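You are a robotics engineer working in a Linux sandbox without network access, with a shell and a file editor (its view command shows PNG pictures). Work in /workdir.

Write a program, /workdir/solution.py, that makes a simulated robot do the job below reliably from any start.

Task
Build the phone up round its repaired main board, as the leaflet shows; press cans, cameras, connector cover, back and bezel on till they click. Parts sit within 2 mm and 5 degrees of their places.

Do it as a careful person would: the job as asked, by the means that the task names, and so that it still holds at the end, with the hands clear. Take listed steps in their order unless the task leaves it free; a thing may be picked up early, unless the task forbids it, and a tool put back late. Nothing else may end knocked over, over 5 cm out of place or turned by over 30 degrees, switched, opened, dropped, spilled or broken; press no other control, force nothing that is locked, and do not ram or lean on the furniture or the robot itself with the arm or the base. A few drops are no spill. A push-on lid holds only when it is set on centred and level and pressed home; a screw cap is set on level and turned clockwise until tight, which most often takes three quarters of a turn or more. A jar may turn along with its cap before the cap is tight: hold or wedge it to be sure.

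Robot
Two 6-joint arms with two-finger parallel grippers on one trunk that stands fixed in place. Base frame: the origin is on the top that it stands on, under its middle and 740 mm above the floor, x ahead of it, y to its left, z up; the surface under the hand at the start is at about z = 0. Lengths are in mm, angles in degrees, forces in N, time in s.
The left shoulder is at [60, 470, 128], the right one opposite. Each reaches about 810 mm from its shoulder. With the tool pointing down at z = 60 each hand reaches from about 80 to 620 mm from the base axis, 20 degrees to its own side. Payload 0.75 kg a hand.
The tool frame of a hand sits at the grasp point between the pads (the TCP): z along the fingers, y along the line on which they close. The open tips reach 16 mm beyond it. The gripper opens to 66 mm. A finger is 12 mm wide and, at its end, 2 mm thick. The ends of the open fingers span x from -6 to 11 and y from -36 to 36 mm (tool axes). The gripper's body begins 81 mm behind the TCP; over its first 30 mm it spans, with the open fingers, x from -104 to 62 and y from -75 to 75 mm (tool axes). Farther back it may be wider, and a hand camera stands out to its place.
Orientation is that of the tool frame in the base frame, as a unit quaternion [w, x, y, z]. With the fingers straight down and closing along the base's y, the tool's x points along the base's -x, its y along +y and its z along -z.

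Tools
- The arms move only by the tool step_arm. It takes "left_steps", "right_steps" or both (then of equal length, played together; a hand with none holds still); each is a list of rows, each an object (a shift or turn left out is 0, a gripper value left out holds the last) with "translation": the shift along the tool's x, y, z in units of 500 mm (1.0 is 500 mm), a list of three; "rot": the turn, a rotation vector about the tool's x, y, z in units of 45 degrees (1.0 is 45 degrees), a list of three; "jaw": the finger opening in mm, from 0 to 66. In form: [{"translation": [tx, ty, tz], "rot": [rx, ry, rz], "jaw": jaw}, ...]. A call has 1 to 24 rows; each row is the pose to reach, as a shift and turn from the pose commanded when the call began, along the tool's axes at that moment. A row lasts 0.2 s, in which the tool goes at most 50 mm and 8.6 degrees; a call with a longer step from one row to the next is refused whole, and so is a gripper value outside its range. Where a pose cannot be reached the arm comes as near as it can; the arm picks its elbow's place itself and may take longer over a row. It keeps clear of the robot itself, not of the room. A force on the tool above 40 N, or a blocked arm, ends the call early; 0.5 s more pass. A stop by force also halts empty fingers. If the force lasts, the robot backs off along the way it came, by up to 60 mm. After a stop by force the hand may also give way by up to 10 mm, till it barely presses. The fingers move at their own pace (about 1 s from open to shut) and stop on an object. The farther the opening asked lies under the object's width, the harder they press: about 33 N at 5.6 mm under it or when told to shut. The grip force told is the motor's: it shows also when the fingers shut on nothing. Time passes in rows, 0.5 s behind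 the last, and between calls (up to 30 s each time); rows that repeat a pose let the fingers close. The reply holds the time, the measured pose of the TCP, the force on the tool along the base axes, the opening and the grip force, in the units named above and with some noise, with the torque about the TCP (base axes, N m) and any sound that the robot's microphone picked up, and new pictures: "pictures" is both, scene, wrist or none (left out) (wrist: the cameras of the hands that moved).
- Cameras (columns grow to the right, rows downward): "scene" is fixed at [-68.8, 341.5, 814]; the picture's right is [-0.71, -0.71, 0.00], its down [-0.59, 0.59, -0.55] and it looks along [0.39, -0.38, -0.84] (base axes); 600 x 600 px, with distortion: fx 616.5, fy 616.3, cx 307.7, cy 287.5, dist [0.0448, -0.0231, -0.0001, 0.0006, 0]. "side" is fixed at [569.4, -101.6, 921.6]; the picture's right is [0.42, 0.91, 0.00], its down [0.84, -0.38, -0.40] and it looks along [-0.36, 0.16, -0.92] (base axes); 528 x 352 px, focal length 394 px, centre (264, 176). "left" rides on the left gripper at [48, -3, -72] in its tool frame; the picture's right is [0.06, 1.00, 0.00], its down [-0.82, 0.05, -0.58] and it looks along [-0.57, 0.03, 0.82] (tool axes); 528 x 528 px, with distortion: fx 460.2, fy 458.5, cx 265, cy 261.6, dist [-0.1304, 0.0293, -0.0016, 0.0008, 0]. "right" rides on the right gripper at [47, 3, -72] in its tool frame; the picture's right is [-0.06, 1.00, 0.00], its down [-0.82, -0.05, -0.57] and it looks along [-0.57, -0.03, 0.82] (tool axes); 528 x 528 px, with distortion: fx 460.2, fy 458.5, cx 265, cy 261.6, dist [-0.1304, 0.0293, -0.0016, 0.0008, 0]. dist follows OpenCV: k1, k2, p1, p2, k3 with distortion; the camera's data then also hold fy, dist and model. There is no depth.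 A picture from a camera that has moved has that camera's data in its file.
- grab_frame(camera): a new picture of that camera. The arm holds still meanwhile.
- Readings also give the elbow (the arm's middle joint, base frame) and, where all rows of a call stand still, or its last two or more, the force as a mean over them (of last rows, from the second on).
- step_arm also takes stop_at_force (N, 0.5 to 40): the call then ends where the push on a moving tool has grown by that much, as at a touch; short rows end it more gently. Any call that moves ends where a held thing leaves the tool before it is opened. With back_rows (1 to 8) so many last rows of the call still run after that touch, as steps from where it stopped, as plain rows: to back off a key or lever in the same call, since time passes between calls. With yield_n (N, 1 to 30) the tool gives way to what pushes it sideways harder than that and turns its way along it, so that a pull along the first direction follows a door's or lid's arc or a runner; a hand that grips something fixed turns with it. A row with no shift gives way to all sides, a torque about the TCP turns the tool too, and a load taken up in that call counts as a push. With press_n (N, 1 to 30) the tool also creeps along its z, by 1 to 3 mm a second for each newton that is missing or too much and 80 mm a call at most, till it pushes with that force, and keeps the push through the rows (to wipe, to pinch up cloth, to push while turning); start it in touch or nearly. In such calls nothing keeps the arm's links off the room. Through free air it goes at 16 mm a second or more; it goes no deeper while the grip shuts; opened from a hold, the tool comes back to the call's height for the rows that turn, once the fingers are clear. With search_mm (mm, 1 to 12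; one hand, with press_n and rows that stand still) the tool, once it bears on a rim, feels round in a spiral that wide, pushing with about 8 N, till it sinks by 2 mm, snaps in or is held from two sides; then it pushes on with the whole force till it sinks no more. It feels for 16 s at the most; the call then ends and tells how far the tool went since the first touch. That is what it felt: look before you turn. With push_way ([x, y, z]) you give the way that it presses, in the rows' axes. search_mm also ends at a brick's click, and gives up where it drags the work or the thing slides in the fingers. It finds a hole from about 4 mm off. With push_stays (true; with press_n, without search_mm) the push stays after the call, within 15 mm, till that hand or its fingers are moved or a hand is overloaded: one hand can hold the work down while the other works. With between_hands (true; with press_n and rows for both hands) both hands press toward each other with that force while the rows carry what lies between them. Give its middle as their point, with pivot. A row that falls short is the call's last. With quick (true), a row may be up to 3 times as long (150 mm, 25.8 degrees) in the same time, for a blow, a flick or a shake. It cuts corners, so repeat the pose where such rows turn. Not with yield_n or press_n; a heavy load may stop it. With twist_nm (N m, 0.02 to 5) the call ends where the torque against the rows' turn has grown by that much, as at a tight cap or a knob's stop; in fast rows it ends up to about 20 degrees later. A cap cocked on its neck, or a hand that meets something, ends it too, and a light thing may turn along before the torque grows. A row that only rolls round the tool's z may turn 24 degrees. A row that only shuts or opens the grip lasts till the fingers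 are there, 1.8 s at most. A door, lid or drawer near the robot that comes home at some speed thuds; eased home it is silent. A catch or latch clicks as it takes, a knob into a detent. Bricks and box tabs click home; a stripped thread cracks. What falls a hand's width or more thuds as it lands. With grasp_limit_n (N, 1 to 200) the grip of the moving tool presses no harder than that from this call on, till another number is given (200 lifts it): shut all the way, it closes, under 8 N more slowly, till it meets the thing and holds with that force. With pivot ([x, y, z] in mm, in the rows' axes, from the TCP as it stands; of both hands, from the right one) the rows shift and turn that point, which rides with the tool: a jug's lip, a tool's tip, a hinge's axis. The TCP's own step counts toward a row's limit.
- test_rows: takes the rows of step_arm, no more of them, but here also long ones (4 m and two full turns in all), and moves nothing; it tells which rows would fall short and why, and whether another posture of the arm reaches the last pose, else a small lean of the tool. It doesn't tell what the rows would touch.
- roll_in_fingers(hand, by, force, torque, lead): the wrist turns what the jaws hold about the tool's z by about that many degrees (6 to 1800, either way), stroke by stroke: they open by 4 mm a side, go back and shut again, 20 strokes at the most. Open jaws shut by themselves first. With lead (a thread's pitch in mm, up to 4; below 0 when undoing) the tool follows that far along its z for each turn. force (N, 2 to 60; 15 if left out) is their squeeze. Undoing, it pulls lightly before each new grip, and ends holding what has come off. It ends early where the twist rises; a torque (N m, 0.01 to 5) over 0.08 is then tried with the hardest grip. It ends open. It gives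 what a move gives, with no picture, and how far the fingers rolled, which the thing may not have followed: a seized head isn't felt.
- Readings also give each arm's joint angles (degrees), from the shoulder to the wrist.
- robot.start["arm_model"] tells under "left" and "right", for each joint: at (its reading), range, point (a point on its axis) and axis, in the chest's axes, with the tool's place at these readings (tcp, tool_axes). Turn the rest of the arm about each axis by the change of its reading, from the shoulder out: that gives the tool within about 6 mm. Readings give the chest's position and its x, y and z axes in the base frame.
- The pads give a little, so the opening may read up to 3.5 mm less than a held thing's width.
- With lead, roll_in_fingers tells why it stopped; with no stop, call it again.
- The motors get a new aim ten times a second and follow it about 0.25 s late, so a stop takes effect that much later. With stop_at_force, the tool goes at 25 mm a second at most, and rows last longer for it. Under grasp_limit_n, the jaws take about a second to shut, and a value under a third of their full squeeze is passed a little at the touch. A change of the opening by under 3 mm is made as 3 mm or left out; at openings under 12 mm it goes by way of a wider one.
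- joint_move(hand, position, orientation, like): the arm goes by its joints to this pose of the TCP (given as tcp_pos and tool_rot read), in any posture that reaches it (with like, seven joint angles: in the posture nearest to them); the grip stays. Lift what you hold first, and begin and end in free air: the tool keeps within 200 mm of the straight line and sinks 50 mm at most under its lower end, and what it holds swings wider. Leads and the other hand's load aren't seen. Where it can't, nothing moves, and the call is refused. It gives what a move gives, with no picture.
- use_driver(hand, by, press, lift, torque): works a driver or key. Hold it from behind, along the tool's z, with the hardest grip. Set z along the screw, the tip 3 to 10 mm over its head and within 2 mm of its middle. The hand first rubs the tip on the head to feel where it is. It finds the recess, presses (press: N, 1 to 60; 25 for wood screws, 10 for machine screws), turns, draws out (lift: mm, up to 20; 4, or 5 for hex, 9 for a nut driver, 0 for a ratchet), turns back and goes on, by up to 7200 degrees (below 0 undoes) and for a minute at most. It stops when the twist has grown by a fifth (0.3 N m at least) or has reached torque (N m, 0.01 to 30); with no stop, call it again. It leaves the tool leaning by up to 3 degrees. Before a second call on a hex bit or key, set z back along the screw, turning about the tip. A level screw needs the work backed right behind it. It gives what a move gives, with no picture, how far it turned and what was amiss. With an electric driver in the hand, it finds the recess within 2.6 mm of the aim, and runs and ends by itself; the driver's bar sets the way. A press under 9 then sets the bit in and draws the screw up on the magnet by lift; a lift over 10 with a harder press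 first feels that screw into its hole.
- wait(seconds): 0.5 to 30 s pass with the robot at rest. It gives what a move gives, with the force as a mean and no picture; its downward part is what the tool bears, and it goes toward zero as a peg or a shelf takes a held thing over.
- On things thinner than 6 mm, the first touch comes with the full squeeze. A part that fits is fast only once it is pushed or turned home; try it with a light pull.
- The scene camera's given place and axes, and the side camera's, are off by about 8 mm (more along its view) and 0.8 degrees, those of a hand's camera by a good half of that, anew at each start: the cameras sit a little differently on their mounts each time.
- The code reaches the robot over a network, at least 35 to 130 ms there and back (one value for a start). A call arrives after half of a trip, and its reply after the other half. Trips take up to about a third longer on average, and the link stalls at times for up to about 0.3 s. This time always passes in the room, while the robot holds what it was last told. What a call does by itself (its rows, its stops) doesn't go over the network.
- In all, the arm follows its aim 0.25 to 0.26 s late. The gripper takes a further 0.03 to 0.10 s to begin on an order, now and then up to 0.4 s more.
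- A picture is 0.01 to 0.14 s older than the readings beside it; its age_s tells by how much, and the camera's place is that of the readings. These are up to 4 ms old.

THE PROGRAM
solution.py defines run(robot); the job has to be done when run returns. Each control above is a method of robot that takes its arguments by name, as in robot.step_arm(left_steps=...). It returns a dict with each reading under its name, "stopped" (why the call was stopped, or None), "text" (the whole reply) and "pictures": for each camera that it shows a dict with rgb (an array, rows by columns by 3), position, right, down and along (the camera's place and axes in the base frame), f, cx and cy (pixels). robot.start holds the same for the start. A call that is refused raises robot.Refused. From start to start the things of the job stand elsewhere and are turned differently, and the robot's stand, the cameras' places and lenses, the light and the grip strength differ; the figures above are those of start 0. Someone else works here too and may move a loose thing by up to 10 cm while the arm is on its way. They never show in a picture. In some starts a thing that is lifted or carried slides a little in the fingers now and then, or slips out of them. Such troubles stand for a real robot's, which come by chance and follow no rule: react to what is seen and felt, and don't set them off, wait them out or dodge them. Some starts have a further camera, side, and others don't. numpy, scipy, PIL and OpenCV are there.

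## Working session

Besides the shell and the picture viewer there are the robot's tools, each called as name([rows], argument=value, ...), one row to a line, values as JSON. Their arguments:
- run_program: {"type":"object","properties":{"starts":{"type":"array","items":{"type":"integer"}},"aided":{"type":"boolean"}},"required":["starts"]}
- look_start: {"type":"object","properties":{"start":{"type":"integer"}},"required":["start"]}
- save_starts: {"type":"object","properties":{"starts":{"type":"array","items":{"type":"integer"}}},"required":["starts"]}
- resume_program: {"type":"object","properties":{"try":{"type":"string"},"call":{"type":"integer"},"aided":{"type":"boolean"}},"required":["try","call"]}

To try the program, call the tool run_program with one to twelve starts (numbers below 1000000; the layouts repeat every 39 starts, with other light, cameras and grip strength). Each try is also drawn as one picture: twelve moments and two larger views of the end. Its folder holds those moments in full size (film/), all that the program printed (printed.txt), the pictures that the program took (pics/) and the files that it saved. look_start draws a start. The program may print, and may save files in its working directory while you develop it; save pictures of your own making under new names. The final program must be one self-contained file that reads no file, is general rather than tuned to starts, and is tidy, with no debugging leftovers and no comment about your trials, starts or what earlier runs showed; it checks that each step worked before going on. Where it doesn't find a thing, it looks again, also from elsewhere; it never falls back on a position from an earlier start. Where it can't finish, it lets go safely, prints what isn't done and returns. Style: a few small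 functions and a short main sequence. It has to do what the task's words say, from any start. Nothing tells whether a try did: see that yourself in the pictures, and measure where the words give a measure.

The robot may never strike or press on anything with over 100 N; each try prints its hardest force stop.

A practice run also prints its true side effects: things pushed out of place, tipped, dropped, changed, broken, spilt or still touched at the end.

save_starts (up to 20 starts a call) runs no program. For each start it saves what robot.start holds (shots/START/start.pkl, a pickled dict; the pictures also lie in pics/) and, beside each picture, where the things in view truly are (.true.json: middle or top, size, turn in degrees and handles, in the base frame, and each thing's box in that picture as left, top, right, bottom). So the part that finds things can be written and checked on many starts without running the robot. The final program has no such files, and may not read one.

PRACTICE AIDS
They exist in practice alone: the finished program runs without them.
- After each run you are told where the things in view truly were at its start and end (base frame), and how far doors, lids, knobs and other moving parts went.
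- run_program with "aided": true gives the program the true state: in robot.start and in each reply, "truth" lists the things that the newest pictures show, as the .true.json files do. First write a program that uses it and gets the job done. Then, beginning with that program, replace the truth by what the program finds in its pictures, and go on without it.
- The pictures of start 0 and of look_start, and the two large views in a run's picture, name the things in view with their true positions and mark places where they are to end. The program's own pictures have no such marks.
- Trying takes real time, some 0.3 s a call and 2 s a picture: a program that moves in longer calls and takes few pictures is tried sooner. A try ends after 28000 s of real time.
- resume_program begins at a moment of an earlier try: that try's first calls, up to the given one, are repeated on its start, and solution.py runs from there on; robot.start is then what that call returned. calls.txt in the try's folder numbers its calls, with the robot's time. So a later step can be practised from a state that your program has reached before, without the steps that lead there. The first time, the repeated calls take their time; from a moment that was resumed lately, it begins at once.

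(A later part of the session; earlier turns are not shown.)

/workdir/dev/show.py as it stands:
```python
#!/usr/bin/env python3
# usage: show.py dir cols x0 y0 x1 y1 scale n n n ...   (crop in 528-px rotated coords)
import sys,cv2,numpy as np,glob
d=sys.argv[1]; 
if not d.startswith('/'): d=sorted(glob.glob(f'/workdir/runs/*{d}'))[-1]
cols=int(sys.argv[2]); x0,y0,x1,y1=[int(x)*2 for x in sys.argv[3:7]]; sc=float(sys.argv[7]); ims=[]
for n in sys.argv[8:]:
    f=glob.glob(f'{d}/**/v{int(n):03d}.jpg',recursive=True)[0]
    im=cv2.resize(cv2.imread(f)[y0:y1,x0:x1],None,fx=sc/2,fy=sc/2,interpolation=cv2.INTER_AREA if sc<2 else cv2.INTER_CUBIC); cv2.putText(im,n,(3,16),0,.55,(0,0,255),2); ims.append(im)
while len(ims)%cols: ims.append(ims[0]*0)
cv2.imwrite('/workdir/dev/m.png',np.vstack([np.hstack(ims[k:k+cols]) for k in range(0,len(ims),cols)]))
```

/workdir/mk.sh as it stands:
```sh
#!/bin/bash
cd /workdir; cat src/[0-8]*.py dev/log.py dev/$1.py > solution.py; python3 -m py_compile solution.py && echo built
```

```bash
cd /workdir; grep -n -A120 "== pick.*back" runs/038_start12/full.txt | cut -c1-170 | grep -v "  v push" | head -150
```

```text
706:== pick t=1174 back right
707-  v170 right mat        n 125 share 0.95 [-0.2  -0.06 -0.13 -0.02  0.03 -0.01] sd [0.49 0.51 0.56 0.11] 0.1s g0
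708-  v170 back             n 222 share 0.77 [-0.11 -0.04  0.08 -0.02  0.04 -0.03] sd [1.66 1.68 0.25 2.92] 0.4s g0
709-  v171 right mat        n 114 share 0.93 [ 0.06  0.13  0.06  0.05 -0.02 -0.07] sd [0.21 0.29 0.25 0.08] 0.0s g0
710-  v171 back             n 202 share 0.87 [ 0.08  0.02  0.15 -0.08  0.01  0.02] sd [0.42 0.47 0.21 1.01] 0.1s g0
711-  settle 4s [-1.1  -1.8  -8.3  -0.29  0.25  0.06] -> [-0.07 -0.06  0.39 -0.04  0.05 -0.14]
712-  settle 5s [-0.07 -0.05 -4.61 -0.04  0.05 -0.14] -> [ 0.25  0.48  0.1  -0.04 -0.06 -0.03]
713-  v172 right mat        n 108 share 0.95 [ 0.07  0.01 -0.01 -0.   -0.02 -0.03] sd [0.18 0.27 0.21 0.07] 0.0s g0
714-  v172 back             n 179 share 0.92 [ 0.07 -0.02  0.02 -0.02  0.03  0.03] sd [0.32 0.37 0.15 0.71] 0.1s g0
715-  settle 1s [ 0.33  0.35  0.12 -0.03 -0.04 -0.02] -> [-0.2   0.14 -0.01 -0.15  0.07 -0.01]
716-== pinch t=1194 back right
717-  v173 right mat        n 102 share 0.92 [-0.11  0.02 -0.02  0.01  0.    0.02] sd [0.15 0.25 0.17 0.07] 0.0s g0
718-  v173 back             n 169 share 0.88 [-0.11  0.17  0.14  0.11  0.12  0.  ] sd [0.17 0.33 0.13 0.49] 0.1s g0
719-  v174 right mat        n 103 share 0.94 [-0.07  0.14  0.14  0.05  0.02 -0.01] sd [0.18 0.25 0.2  0.07] 0.0s g0
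720-  v174 back             n 169 share 0.90 [-0.01 -0.04  0.04 -0.    0.07 -0.  ] sd [0.12 0.2  0.14 0.31] 0.1s g1
721-  ok held back 59.8 [-0.13  0.17 -2.59] tilt 4
722-== place t=1200 back right
723-  !! t=1202.9 stopped in row 10 (right hand): the held thing left the tool; the commanded pose is now th []
724-back: stopped in row 10 (right hand): the held thing left the tool
725-== recover t=1203 back right
726-  v175 jig              n 534 share 0.81 [ 3.08 -0.23 -0.01 -0.04  0.01  0.46] sd [ 5.  5. 10.  3.] 0.7s g0
727-  v175 jig              n 527 share 0.82 [ 0.01 -0.    0.01 -0.01 -0.01  0.  ] sd [1.25 1.25 2.5  0.75] 0.2s g0
728-  v176 jig              n 454 share 0.85 [-0.08 -0.05 -0.13 -0.01  0.01 -0.02] sd [0.28 0.28 0.36 0.09] 0.1s g0
729-  v176 frame            n 822 share 0.62 [ 0.15  0.15 -0.08 -0.01 -0.08 -0.11] sd [0.74 0.73 0.25 0.72] 0.3s g2
730-  v177 jig              n 355 share 0.92 [ 0.22  0.18  0.02  0.01 -0.03 -0.02] sd [0.39 0.35 0.4  0.09] 0.1s g0
731-  v177 frame            n 684 share 0.64 [-0.03 -0.05 -0.06  0.02  0.01 -0.01] sd [0.24 0.22 0.23 0.17] 0.1s g0
732-  v178 jig              n 342 share 0.79 [-0.09  0.07 -0.15  0.03  0.    0.04] sd [0.34 0.37 0.3  0.11] 0.1s g0
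733-  v178 frame            n 674 share 0.58 [ 0.01  0.03 -0.04  0.    0.    0.01] sd [0.21 0.15 0.19 0.13] 0.1s g2
734-  v179 right mat        n 382 share 0.48 [ 3.13 -3.28 -0.22  0.14  0.27 -0.33] sd [ 5.  5. 10.  3.] 0.7s g2
735-  v179 right mat        n 353 share 0.53 [-0.46 -0.    0.65 -0.35 -0.25 -0.26] sd [1.25 1.25 2.5  0.75] 0.2s g1
736-  v180 jig              n 381 share 0.76 [ 0.04 -0.11 -0.1  -0.   -0.01  0.02] sd [0.36 0.4  0.49 0.1 ] 0.1s g0
737-  v180 left mat         n 329 share 0.70 [-0.01 -0.12  0.2  -0.01  0.02  0.02] sd [0.4  0.45 0.45 0.1 ] 0.0s g0
738-  v180 right mat        n 126 share 0.56 [ 0.2  -0.04 -0.08  0.   -0.02  0.01] sd [0.22 0.24 0.26 0.07] 0.0s g2
739-  v180 back             n 248 share 0.74 [ 1.2  -2.35  0.8   2.7  -1.35  2.67] sd [2.78 2.78 1.78 5.  ] 0.5s g1
740-  v180 back             n 241 share 0.75 [ 0.   -0.01  0.04  0.03 -0.    0.01] sd [0.7  0.7  0.45 1.25] 0.1s g0
741-  v180 back             n 237 share 0.77 [-0.32  3.29  1.06  2.53 -4.6   3.05] sd [3.46 3.46 2.46 5.  ] 0.6s g0
742-  v180 back             n 240 share 0.76 [ 0.01  0.01  0.09  0.09 -0.35 -0.  ] sd [0.87 0.87 0.62 1.25] 0.1s g2
743-  v180 back             n 256 share 0.44 [ 0.81 -2.13  1.05  5.28 -1.07  2.65] sd [3.05 3.05 2.05 5.  ] 0.5s g0
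744-  v180 back             n 244 share 0.43 [-0.    0.01  0.04  0.12  0.04 -0.  ] sd [0.76 0.76 0.51 1.25] 0.1s g0
745-  v180 back             n 252 share 0.33 [ 0.33  0.68  0.27  0.76  0.71 -3.13] sd [2.6 2.6 1.6 5. ] 0.4s g0
746-  v180 back             n 256 share 0.34 [-0.    0.04  0.02  0.17  0.1   0.  ] sd [0.65 0.65 0.4  1.25] 0.1s g0
747-  v180 back             n 265 share 0.34 [ 0.4  -0.76 -0.01 -0.87 -0.5   1.24] sd [1.76 1.76 0.76 5.  ] 0.4s g0
748-  v180 back             n 262 share 0.35 [-0.01 -0.02 -0.   -0.   -0.01  0.32] sd [0.44 0.44 0.19 1.25] 0.1s g0
749-  v180 back             n 344 share 0.20 [-3.09  0.04 -0.19 -0.96 -0.36 -4.04] sd [3.5 3.5 2.5 5. ] 0.4s g0
750-  v180 back             n 344 share 0.27 [-0.63 -0.03 -0.03 -0.34  0.03  0.48] sd [0.88 0.88 0.62 1.25] 0.1s g1
751-  v180 back             n 344 share 0.33 [ -4.37  -3.28  -1.26  -3.26 -17.08  -2.6 ] sd [3.5 3.5 2.5 5. ] 0.4s g2
752-  v180 back             n 275 share 0.32 [-0.14 -0.05  0.05  0.28  0.07 -0.18] sd [0.88 0.88 0.62 1.25] 0.1s g2
753-  v180 back             n 340 share 0.18 [ 7.72  4.15  0.06  6.6  -0.75  3.71] sd [3.5 3.5 2.5 5. ] 0.5s g2
754-  v180 back             n 302 share 0.21 [-0.07 -0.21 -0.03  0.08  0.06  0.33] sd [0.88 0.88 0.62 1.25] 0.1s g2
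755-== confirm t=1224 back right
756-  v181 right mat        n 420 share 0.51 [ 0.08 -0.1  -0.04 -0.02 -0.01  0.  ] sd [0.25 0.25 0.26 0.08] 0.1s g0
757-  v181 back             n 286 share 0.64 [-0.19  0.11  0.39 -1.95  4.01  0.01] sd [3.03 3.03 2.04 5.  ] 0.5s g1
758-  v182 right mat        n 370 share 0.54 [ 0.19 -0.04 -0.03 -0.01 -0.04  0.01] sd [0.28 0.27 0.22 0.09] 0.1s g0
759-  v182 back             n 270 share 0.65 [ 0.13 -0.06  0.42 -0.29  0.3   0.04] sd [0.21 0.34 1.41 0.18] 0.0s g0
760-confirm back True [ 278. -167.   13.] -> [ 278.  -166.7   13.5] tilt 9 t=1234
761-== choose_grip t=1234 back right
762:== pick t=1234 back right
763-  v183 right mat        n 290 share 0.61 [-0.2   0.43  0.34  0.06  0.04 -0.03] sd [0.4  0.41 0.38 0.1 ] 0.2s g0
764-  v183 back             n 220 share 0.76 [-0.22 -0.11  0.87 -0.78  0.73 -0.16] sd [1.51 1.53 1.08 2.5 ] 0.4s g0
765-  v184 right mat        n 267 share 0.65 [ 0.09 -0.05 -0.08 -0.01 -0.03  0.  ] sd [0.22 0.25 0.23 0.09] 0.0s g0
766-  v184 back             n 202 share 0.85 [-0.01 -0.04 -0.02 -0.1   0.26  0.07] sd [0.43 0.51 0.34 1.01] 0.1s g0
767-  settle 3s [-0.68  0.28 -8.71  0.01  0.34  0.16] -> [ 0.25 -0.38 -0.61 -0.29  0.    0.12]
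768-  settle 14s [ 0.45  0.43 -5.54 -0.29  0.    0.12] -> [-0.31 -0.5  -1.62 -1.59  1.12 -0.33]
769-  v185 right mat        n 242 share 0.57 [ 0.2  -0.04 -0.11 -0.01 -0.05 -0.02] sd [0.21 0.23 0.23 0.09] 0.1s g0
770-  v185 back             n 176 share 0.88 [ 0.54  0.04  0.05 -0.    0.06  0.06] sd [0.34 0.39 0.21 0.71] 0.1s g0
771-  settle 6s [ 0.12 -1.28 -1.65 -1.47  1.26 -0.51] -> [ 0.05 -1.59 -1.4  -2.26  1.82 -0.73]
772-== pinch t=1265 back right
773-  v186 right mat        n 210 share 0.63 [ 0.05  0.05  0.02  0.01 -0.   -0.02] sd [0.2  0.23 0.21 0.09] 0.0s g0
774-  v186 back             n 169 share 0.86 [ 0.09  0.05  0.06 -0.05 -0.04 -0.48] sd [0.17 0.34 0.16 0.49] 0.1s g0
775-  v187 right mat        n 165 share 0.64 [ 0.19 -0.12 -0.2  -0.06 -0.05 -0.03] sd [0.2  0.24 0.22 0.08] 0.1s g0
776-  v187 back             n 170 share 0.91 [-0.01 -0.03 -0.    0.03  0.07 -0.02] sd [0.12 0.21 0.15 0.31] 0.1s g0
777-  ok held back 59.8 [-0.17  0.   -1.84] tilt 14
778-== place t=1271 back right
779-  v188 jig              n  58 share 0.93 [-0.45  0.07  0.06  0.03  0.07  0.02] sd [0.47 0.4  0.69 0.09] 0.1s g1
780-  v188 frame            n   0 share nan None sd [0.26 0.39 0.2  0.23] 0.1s g0
781-  v188 back             n 170 share 0.78 [ 0.01 -0.03  0.    0.02  0.02  0.02] sd [0.05 0.15 0.09 0.07] 0.0s g0
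782-  v188 back             n 170 share 0.78 [ 0.01 -0.06  0.03  0.06 -0.04  0.04] sd [0.21 0.25 1.5  0.5 ] 0.3s g0
783-  v189 jig              n 180 share 0.96 [-0.01 -0.16  0.04 -0.01 -0.02  0.03] sd [0.18 0.34 0.24 0.08] 0.1s g0
784-  v189 frame            n   0 share nan None sd [0.25 0.25 0.15 0.22] 0.1s g0
785-  v189 back             n 170 share 0.90 [ 0.   -0.01  0.   -0.    0.    0.  ] sd [0.05 0.13 0.07 0.05] 0.0s g0
786-  settle 11s [-0.61 -0.36 -9.03 -0.33  0.4  -0.02] -> [-0.33 -0.08 -0.92 -0.22  0.05  0.08]
787-  v190 jig              n 203 share 0.94 [-0.03 -0.1  -0.16 -0.03 -0.01 -0.  ] sd [0.17 0.19 0.18 0.07] 0.1s g0
788-  v190 frame            n   0 share nan None sd [0.25 0.24 0.15 0.22] 0.1s g0
789-  v190 back             n 170 share 0.89 [-0.   -0.01  0.01 -0.    0.01  0.  ] sd [0.04 0.12 0.06 0.04] 0.0s g0
790-  settle 4s [-0.41 -0.05 -2.18 -0.24  0.07  0.08] -> [ 0.02  0.2  -0.14 -0.35  0.06 -0.04]
791-  v191 jig              n 201 share 0.96 [ 0.17  0.   -0.    0.02 -0.02  0.02] sd [0.14 0.15 0.15 0.06] 0.1s g0
792-  v191 frame            n   0 share nan None sd [0.25 0.23 0.15 0.22] 0.1s g0
793-  v191 back             n 170 share 0.88 [ 0.   -0.    0.01 -0.    0.01  0.  ] sd [0.03 0.1  0.06 0.04] 0.0s g0
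794-  settle 0s [-0.    0.04 -0.15 -0.38  0.16 -0.02] -> [-0.    0.04 -0.15 -0.38  0.16 -0.02]
795-  v192 jig              n 294 share 0.95 [ 0.02 -0.11 -0.21 -0.04 -0.01 -0.  ] sd [0.17 0.16 0.17 0.06] 0.1s g0
796-  v192 frame            n  89 share 0.83 [ 0.11  0.25 -0.    0.03  0.01  0.02] sd [0.32 0.31 0.16 0.3 ] 0.1s g0
797-  v192 back             n 223 share 0.86 [-0.01 -0.1   0.73 -0.03  0.09 -0.04] sd [1.   1.02 0.71 2.5 ] 0.3s g0
798-  ok placed back on frame [-0.01 -0.09  0.7  -0.02  0.09 -0.04]
799-== press t=1308 back left
800-  v193 jig              n 188 share 0.87 [-0.01  0.02 -0.01 -0.01 -0.    0.01] sd [0.62 0.67 1.05 0.12] 0.2s g0
801-  v193 frame            n  66 share 0.71 [-0.04 -0.03  0.04 -0.01 -0.02  0.01] sd [0.25 0.29 0.2  0.25] 0.1s g1
802-  v193 back             n 137 share 0.90 [-0.11  0.06  0.14 -0.04 -0.13  0.02] sd [0.25 0.4  0.26 0.26] 0.0s g0
803-  v194 jig              n 136 share 0.88 [ 0.07 -0.06  0.08  0.01 -0.01 -0.03] sd [0.19 0.2  0.22 0.08] 0.1s g2
804-  v194 frame            n  56 share 0.72 [ 0.02 -0.01  0.01  0.   -0.01 -0.02] sd [0.14 0.25 0.17 0.12] 0.1s g1
805-  v194 back             n 104 share 0.90 [-0.08 -0.01  0.09 -0.01 -0.05 -0.02] sd [0.1  0.2  0.19 0.1 ] 0.0s g1
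806-  settle 4s [  1.11   0.46 -12.25   0.29  -0.03   0.02] -> [-0.08  0.35 -0.93  0.09  0.34 -0.04]
807-  settle 8s [-0.08  0.35 -3.23  0.09  0.34 -0.04] -> [-0.21  0.25 -0.23  0.29 -0.01 -0.08]
813-  !! t=1346.2  ['heard: snap']
816-  ok pressed back left [24, 46, 0] [ 0.  0.  0. -0.  0. -0.]
817-== choose_grip t=1355 bezel left
818-== pick t=1359 bezel right
819-  v195 right mat        n  92 share 0.81 [ 0.1  -0.11 -0.16 -0.03 -0.   -0.05] sd [0.62 0.61 0.69 0.12] 0.1s g0
820-  v195 bezel            n 294 share 0.24 [-4.75 -0.53 -0.05 -0.   -0.01 -0.07] sd [1.66 1.67 0.28 2.92] 0.3s g2
821-bezel: the bezel is not where it should be
822-== recover t=1366 bezel right
823-  v196 jig              n 522 share 0.83 [ 3.09 -2.78  0.52  0.07  0.08  0.46] sd [ 5.  5. 10.  3.] 0.8s g0
824-  v196 jig              n 525 share 0.82 [ 0.01 -0.01  0.04 -0.01 -0.02  0.  ] sd [1.25 1.25 2.5  0.75] 0.2s g0
825-  v197 jig              n 459 share 0.84 [-0.1  -0.11  0.   -0.    0.01  0.02] sd [0.27 0.27 0.36 0.08] 0.1s g0
826-  v197 frame            n  75 share 0.90 [-0.03 -0.32 -0.04  0.   -0.01  0.1 ] sd [0.71 0.74 0.2  0.71] 0.2s g2
827-  v198 jig              n 355 share 0.94 [ 0.01 -0.05 -0.1  -0.02 -0.   -0.02] sd [0.37 0.32 0.39 0.09] 0.1s g0
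828-  v198 frame            n 103 share 0.72 [ 0.09  0.06  0.01  0.01  0.02 -0.04] sd [0.15 0.24 0.18 0.15] 0.1s g1
829-  v199 jig              n 346 share 0.82 [-0.29  0.14  0.12  0.05  0.06  0.03] sd [0.3  0.35 0.27 0.11] 0.1s g0
830-  v199 frame            n 114 share 0.52 [-0.11 -0.02  0.04  0.    0.06 -0.  ] sd [0.14 0.18 0.15 0.13] 0.1s g0
831-  v200 right mat        n 605 share 0.45 [ 0.07 -0.16  1.31 -0.52 -2.6  -0.09] sd [ 5.  5. 10.  3.] 0.7s g2
832-  v200 right mat        n 639 share 0.42 [-0.   -0.01  0.05 -0.03 -0.06  0.01] sd [1.25 1.25 2.5  0.75] 0.2s g0
833-  v200 right mat        n 565 share 0.60 [-2.13 -2.98  0.58 -0.38 -0.15 -5.57] sd [ 5.  5. 10.  3.] 0.7s g2
834-  v200 right mat        n 606 share 0.56 [ 0.04 -0.01 -0.08 -0.02  0.03 -0.03] sd [1.25 1.25 2.5  0.75] 0.2s g1
835-== confirm t=1385 bezel right
836-  v201 right mat        n 204 share 0.58 [ 0.49 -0.   -0.36 -0.04 -0.08  0.04] sd [0.33 0.33 0.38 0.09] 0.0s g0
837-  v201 bezel            n 338 share 0.46 [-5.69  0.53  0.   -0.21 -0.3  -0.96] sd [1.51 1.51 0.57 5.  ] 0.3s g0
838-  v202 right mat        n 202 share 0.67 [ 0.23 -0.14  0.02 -0.02 -0.04  0.01] sd [0.31 0.24 0.29 0.09] 0.0s g0
839-  v202 bezel            n 313 share 0.28 [ 0.04  0.    0.    0.09 -0.05 -0.07] sd [0.18 0.17 0.48 0.66] 0.0s g0
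840-confirm bezel False [ 364. -172.   13.] -> [ 363.2 -166.2   13. ] tilt 0 t=1392
841-  v203 jig              n 269 share 0.88 [-0.33  0.01  0.4   0.03  0.07  0.03] sd [0.31 0.44 0.38 0.11] 0.1s g0
842-  v203 left mat         n  28 share 0.70 [-0.04  0.09 -0.03  0.   -0.   -0.01] sd [0.41 0.32 0.44 0.09] 0.0s g0
843-  v203 right mat        n 305 share 0.38 [-0.02 -0.15  0.02 -0.02  0.01 -0.02] sd [0.23 0.19 0.23 0.06] 0.0s g0
844-  v203 bezel            n 295 share 0.96 [ 0.12 -0.03 -0.93  0.02 -6.76 -2.37] sd [3.5 3.5 2.5 5. ] 0.4s g0
845-  v203 bezel            n 298 share 0.96 [-0.02  0.01 -0.02  0.07 -0.07 -0.1 ] sd [0.88 0.88 0.62 1.25] 0.1s g1
846-  v203 bezel            n 295 share 0.96 [ 0.53 -0.47 -1.24  0.88 -8.19  2.99] sd [3.5 3.5 2.5 5. ] 0.4s g2
847-  v203 bezel            n 297 share 0.96 [-0.   -0.   -0.02 -0.07 -0.09  0.1 ] sd [0.88 0.88 0.62 1.25] 0.1s g2
848-  v203 bezel            n 386 share 0.32 [-1.02  1.55  0.16 -0.3   2.35  0.23] sd [3.5 3.5 2.5 5. ] 0.4s g1
849-  v203 bezel            n 384 share 0.33 [-0.01  0.07  0.01 -0.03  0.13 -0.01] sd [0.88 0.88 0.62 1.25] 0.1s g1
850-  v203 bezel            n 394 share 0.35 [-1.14 -0.7  -0.21 -0.76  2.57  0.33] sd [3.5 3.5 2.5 5. ] 0.4s g1
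851-  v203 bezel            n 388 share 0.36 [-0.    0.   -0.   -0.03  0.16 -0.01] sd [0.88 0.88 0.62 1.25] 0.1s g1
852-  v203 bezel            n 299 share 0.23 [ 5.5  -2.55 -1.41 -0.99  1.51 -3.37] sd [2.51 2.51 1.51 5.  ] 0.3s g2
853-  v203 bezel            n 307 share 0.23 [ 0.06  0.01 -0.01 -0.07  0.03 -0.15] sd [0.63 0.63 0.38 1.25] 0.0s g0
854-  v203 bezel            n 296 share 0.26 [ 0.78 -1.1  -0.34 -1.84  3.78 -0.61] sd [3.5 3.5 2.5 5. ] 0.4s g0
855-  v203 bezel            n 295 share 0.27 [-0.   -0.02  0.   -0.13  0.21 -0.04] sd [0.88 0.88 0.62 1.25] 0.1s g1
856-  v203 bezel            n 272 share 0.19 [ 3.15  0.26 -0.24 -0.11  0.38 -0.83] sd [1.51 1.51 0.51 5.  ] 0.1s g1
857-  v203 bezel            n 277 share 0.17 [ 0.04 -0.02 -0.   -0.    0.   -0.07] sd [0.38 0.38 0.13 1.25] 0.0s g0
858-  v203 bezel            n 310 share 0.14 [-0.72 -0.27  0.05  0.04  0.02 -0.07] sd [1.51 1.51 0.51 5.  ] 0.2s g0
859-  v203 bezel            n 309 share 0.13 [-0.04 -0.02  0.    0.    0.    0.01] sd [0.38 0.38 0.13 1.25] 0.0s g1
860-== confirm t=1394 bezel right
861-  v204 right mat        n 228 share 0.59 [ 0.25 -0.1  -0.06 -0.02 -0.03  0.05] sd [0.28 0.24 0.26 0.08] 0.1s g0
862-  v204 bezel            n 296 share 0.96 [-0.14  0.1   0.56  0.27  0.27 -0.25] sd [3.51 3.5  2.5  5.  ] 0.6s g1
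```

```bash
cd /workdir; python3 dev/show.py 038_start12 3 0 0 528 528 .85 179 180 181 183 185 195
```

```text
(no output)
```

View /workdir/dev/m.png

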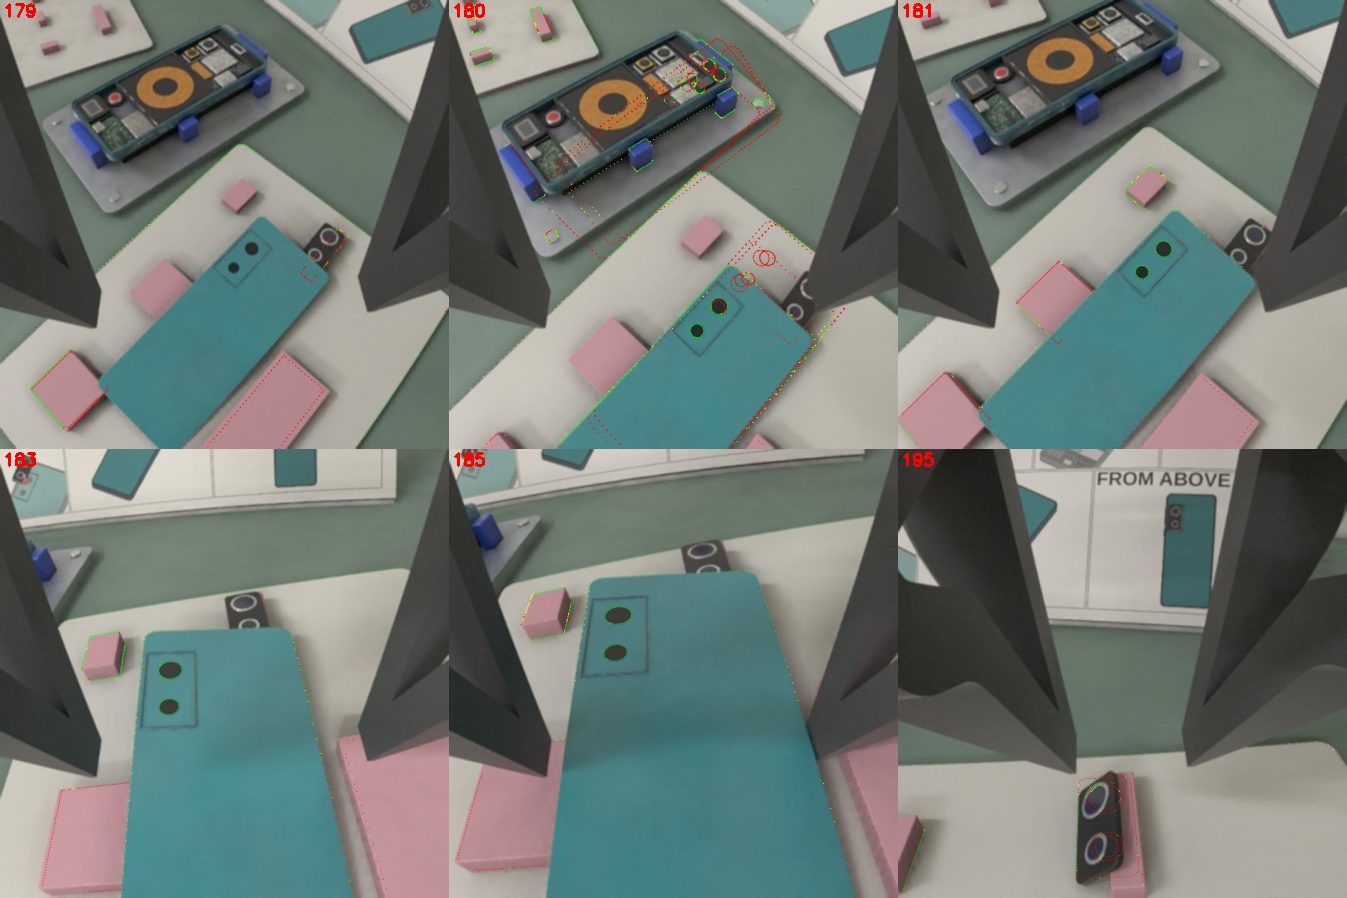

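```bash
cd /workdir; cp -r src src_v5; ./mk.sh e26
```

```text
built
```

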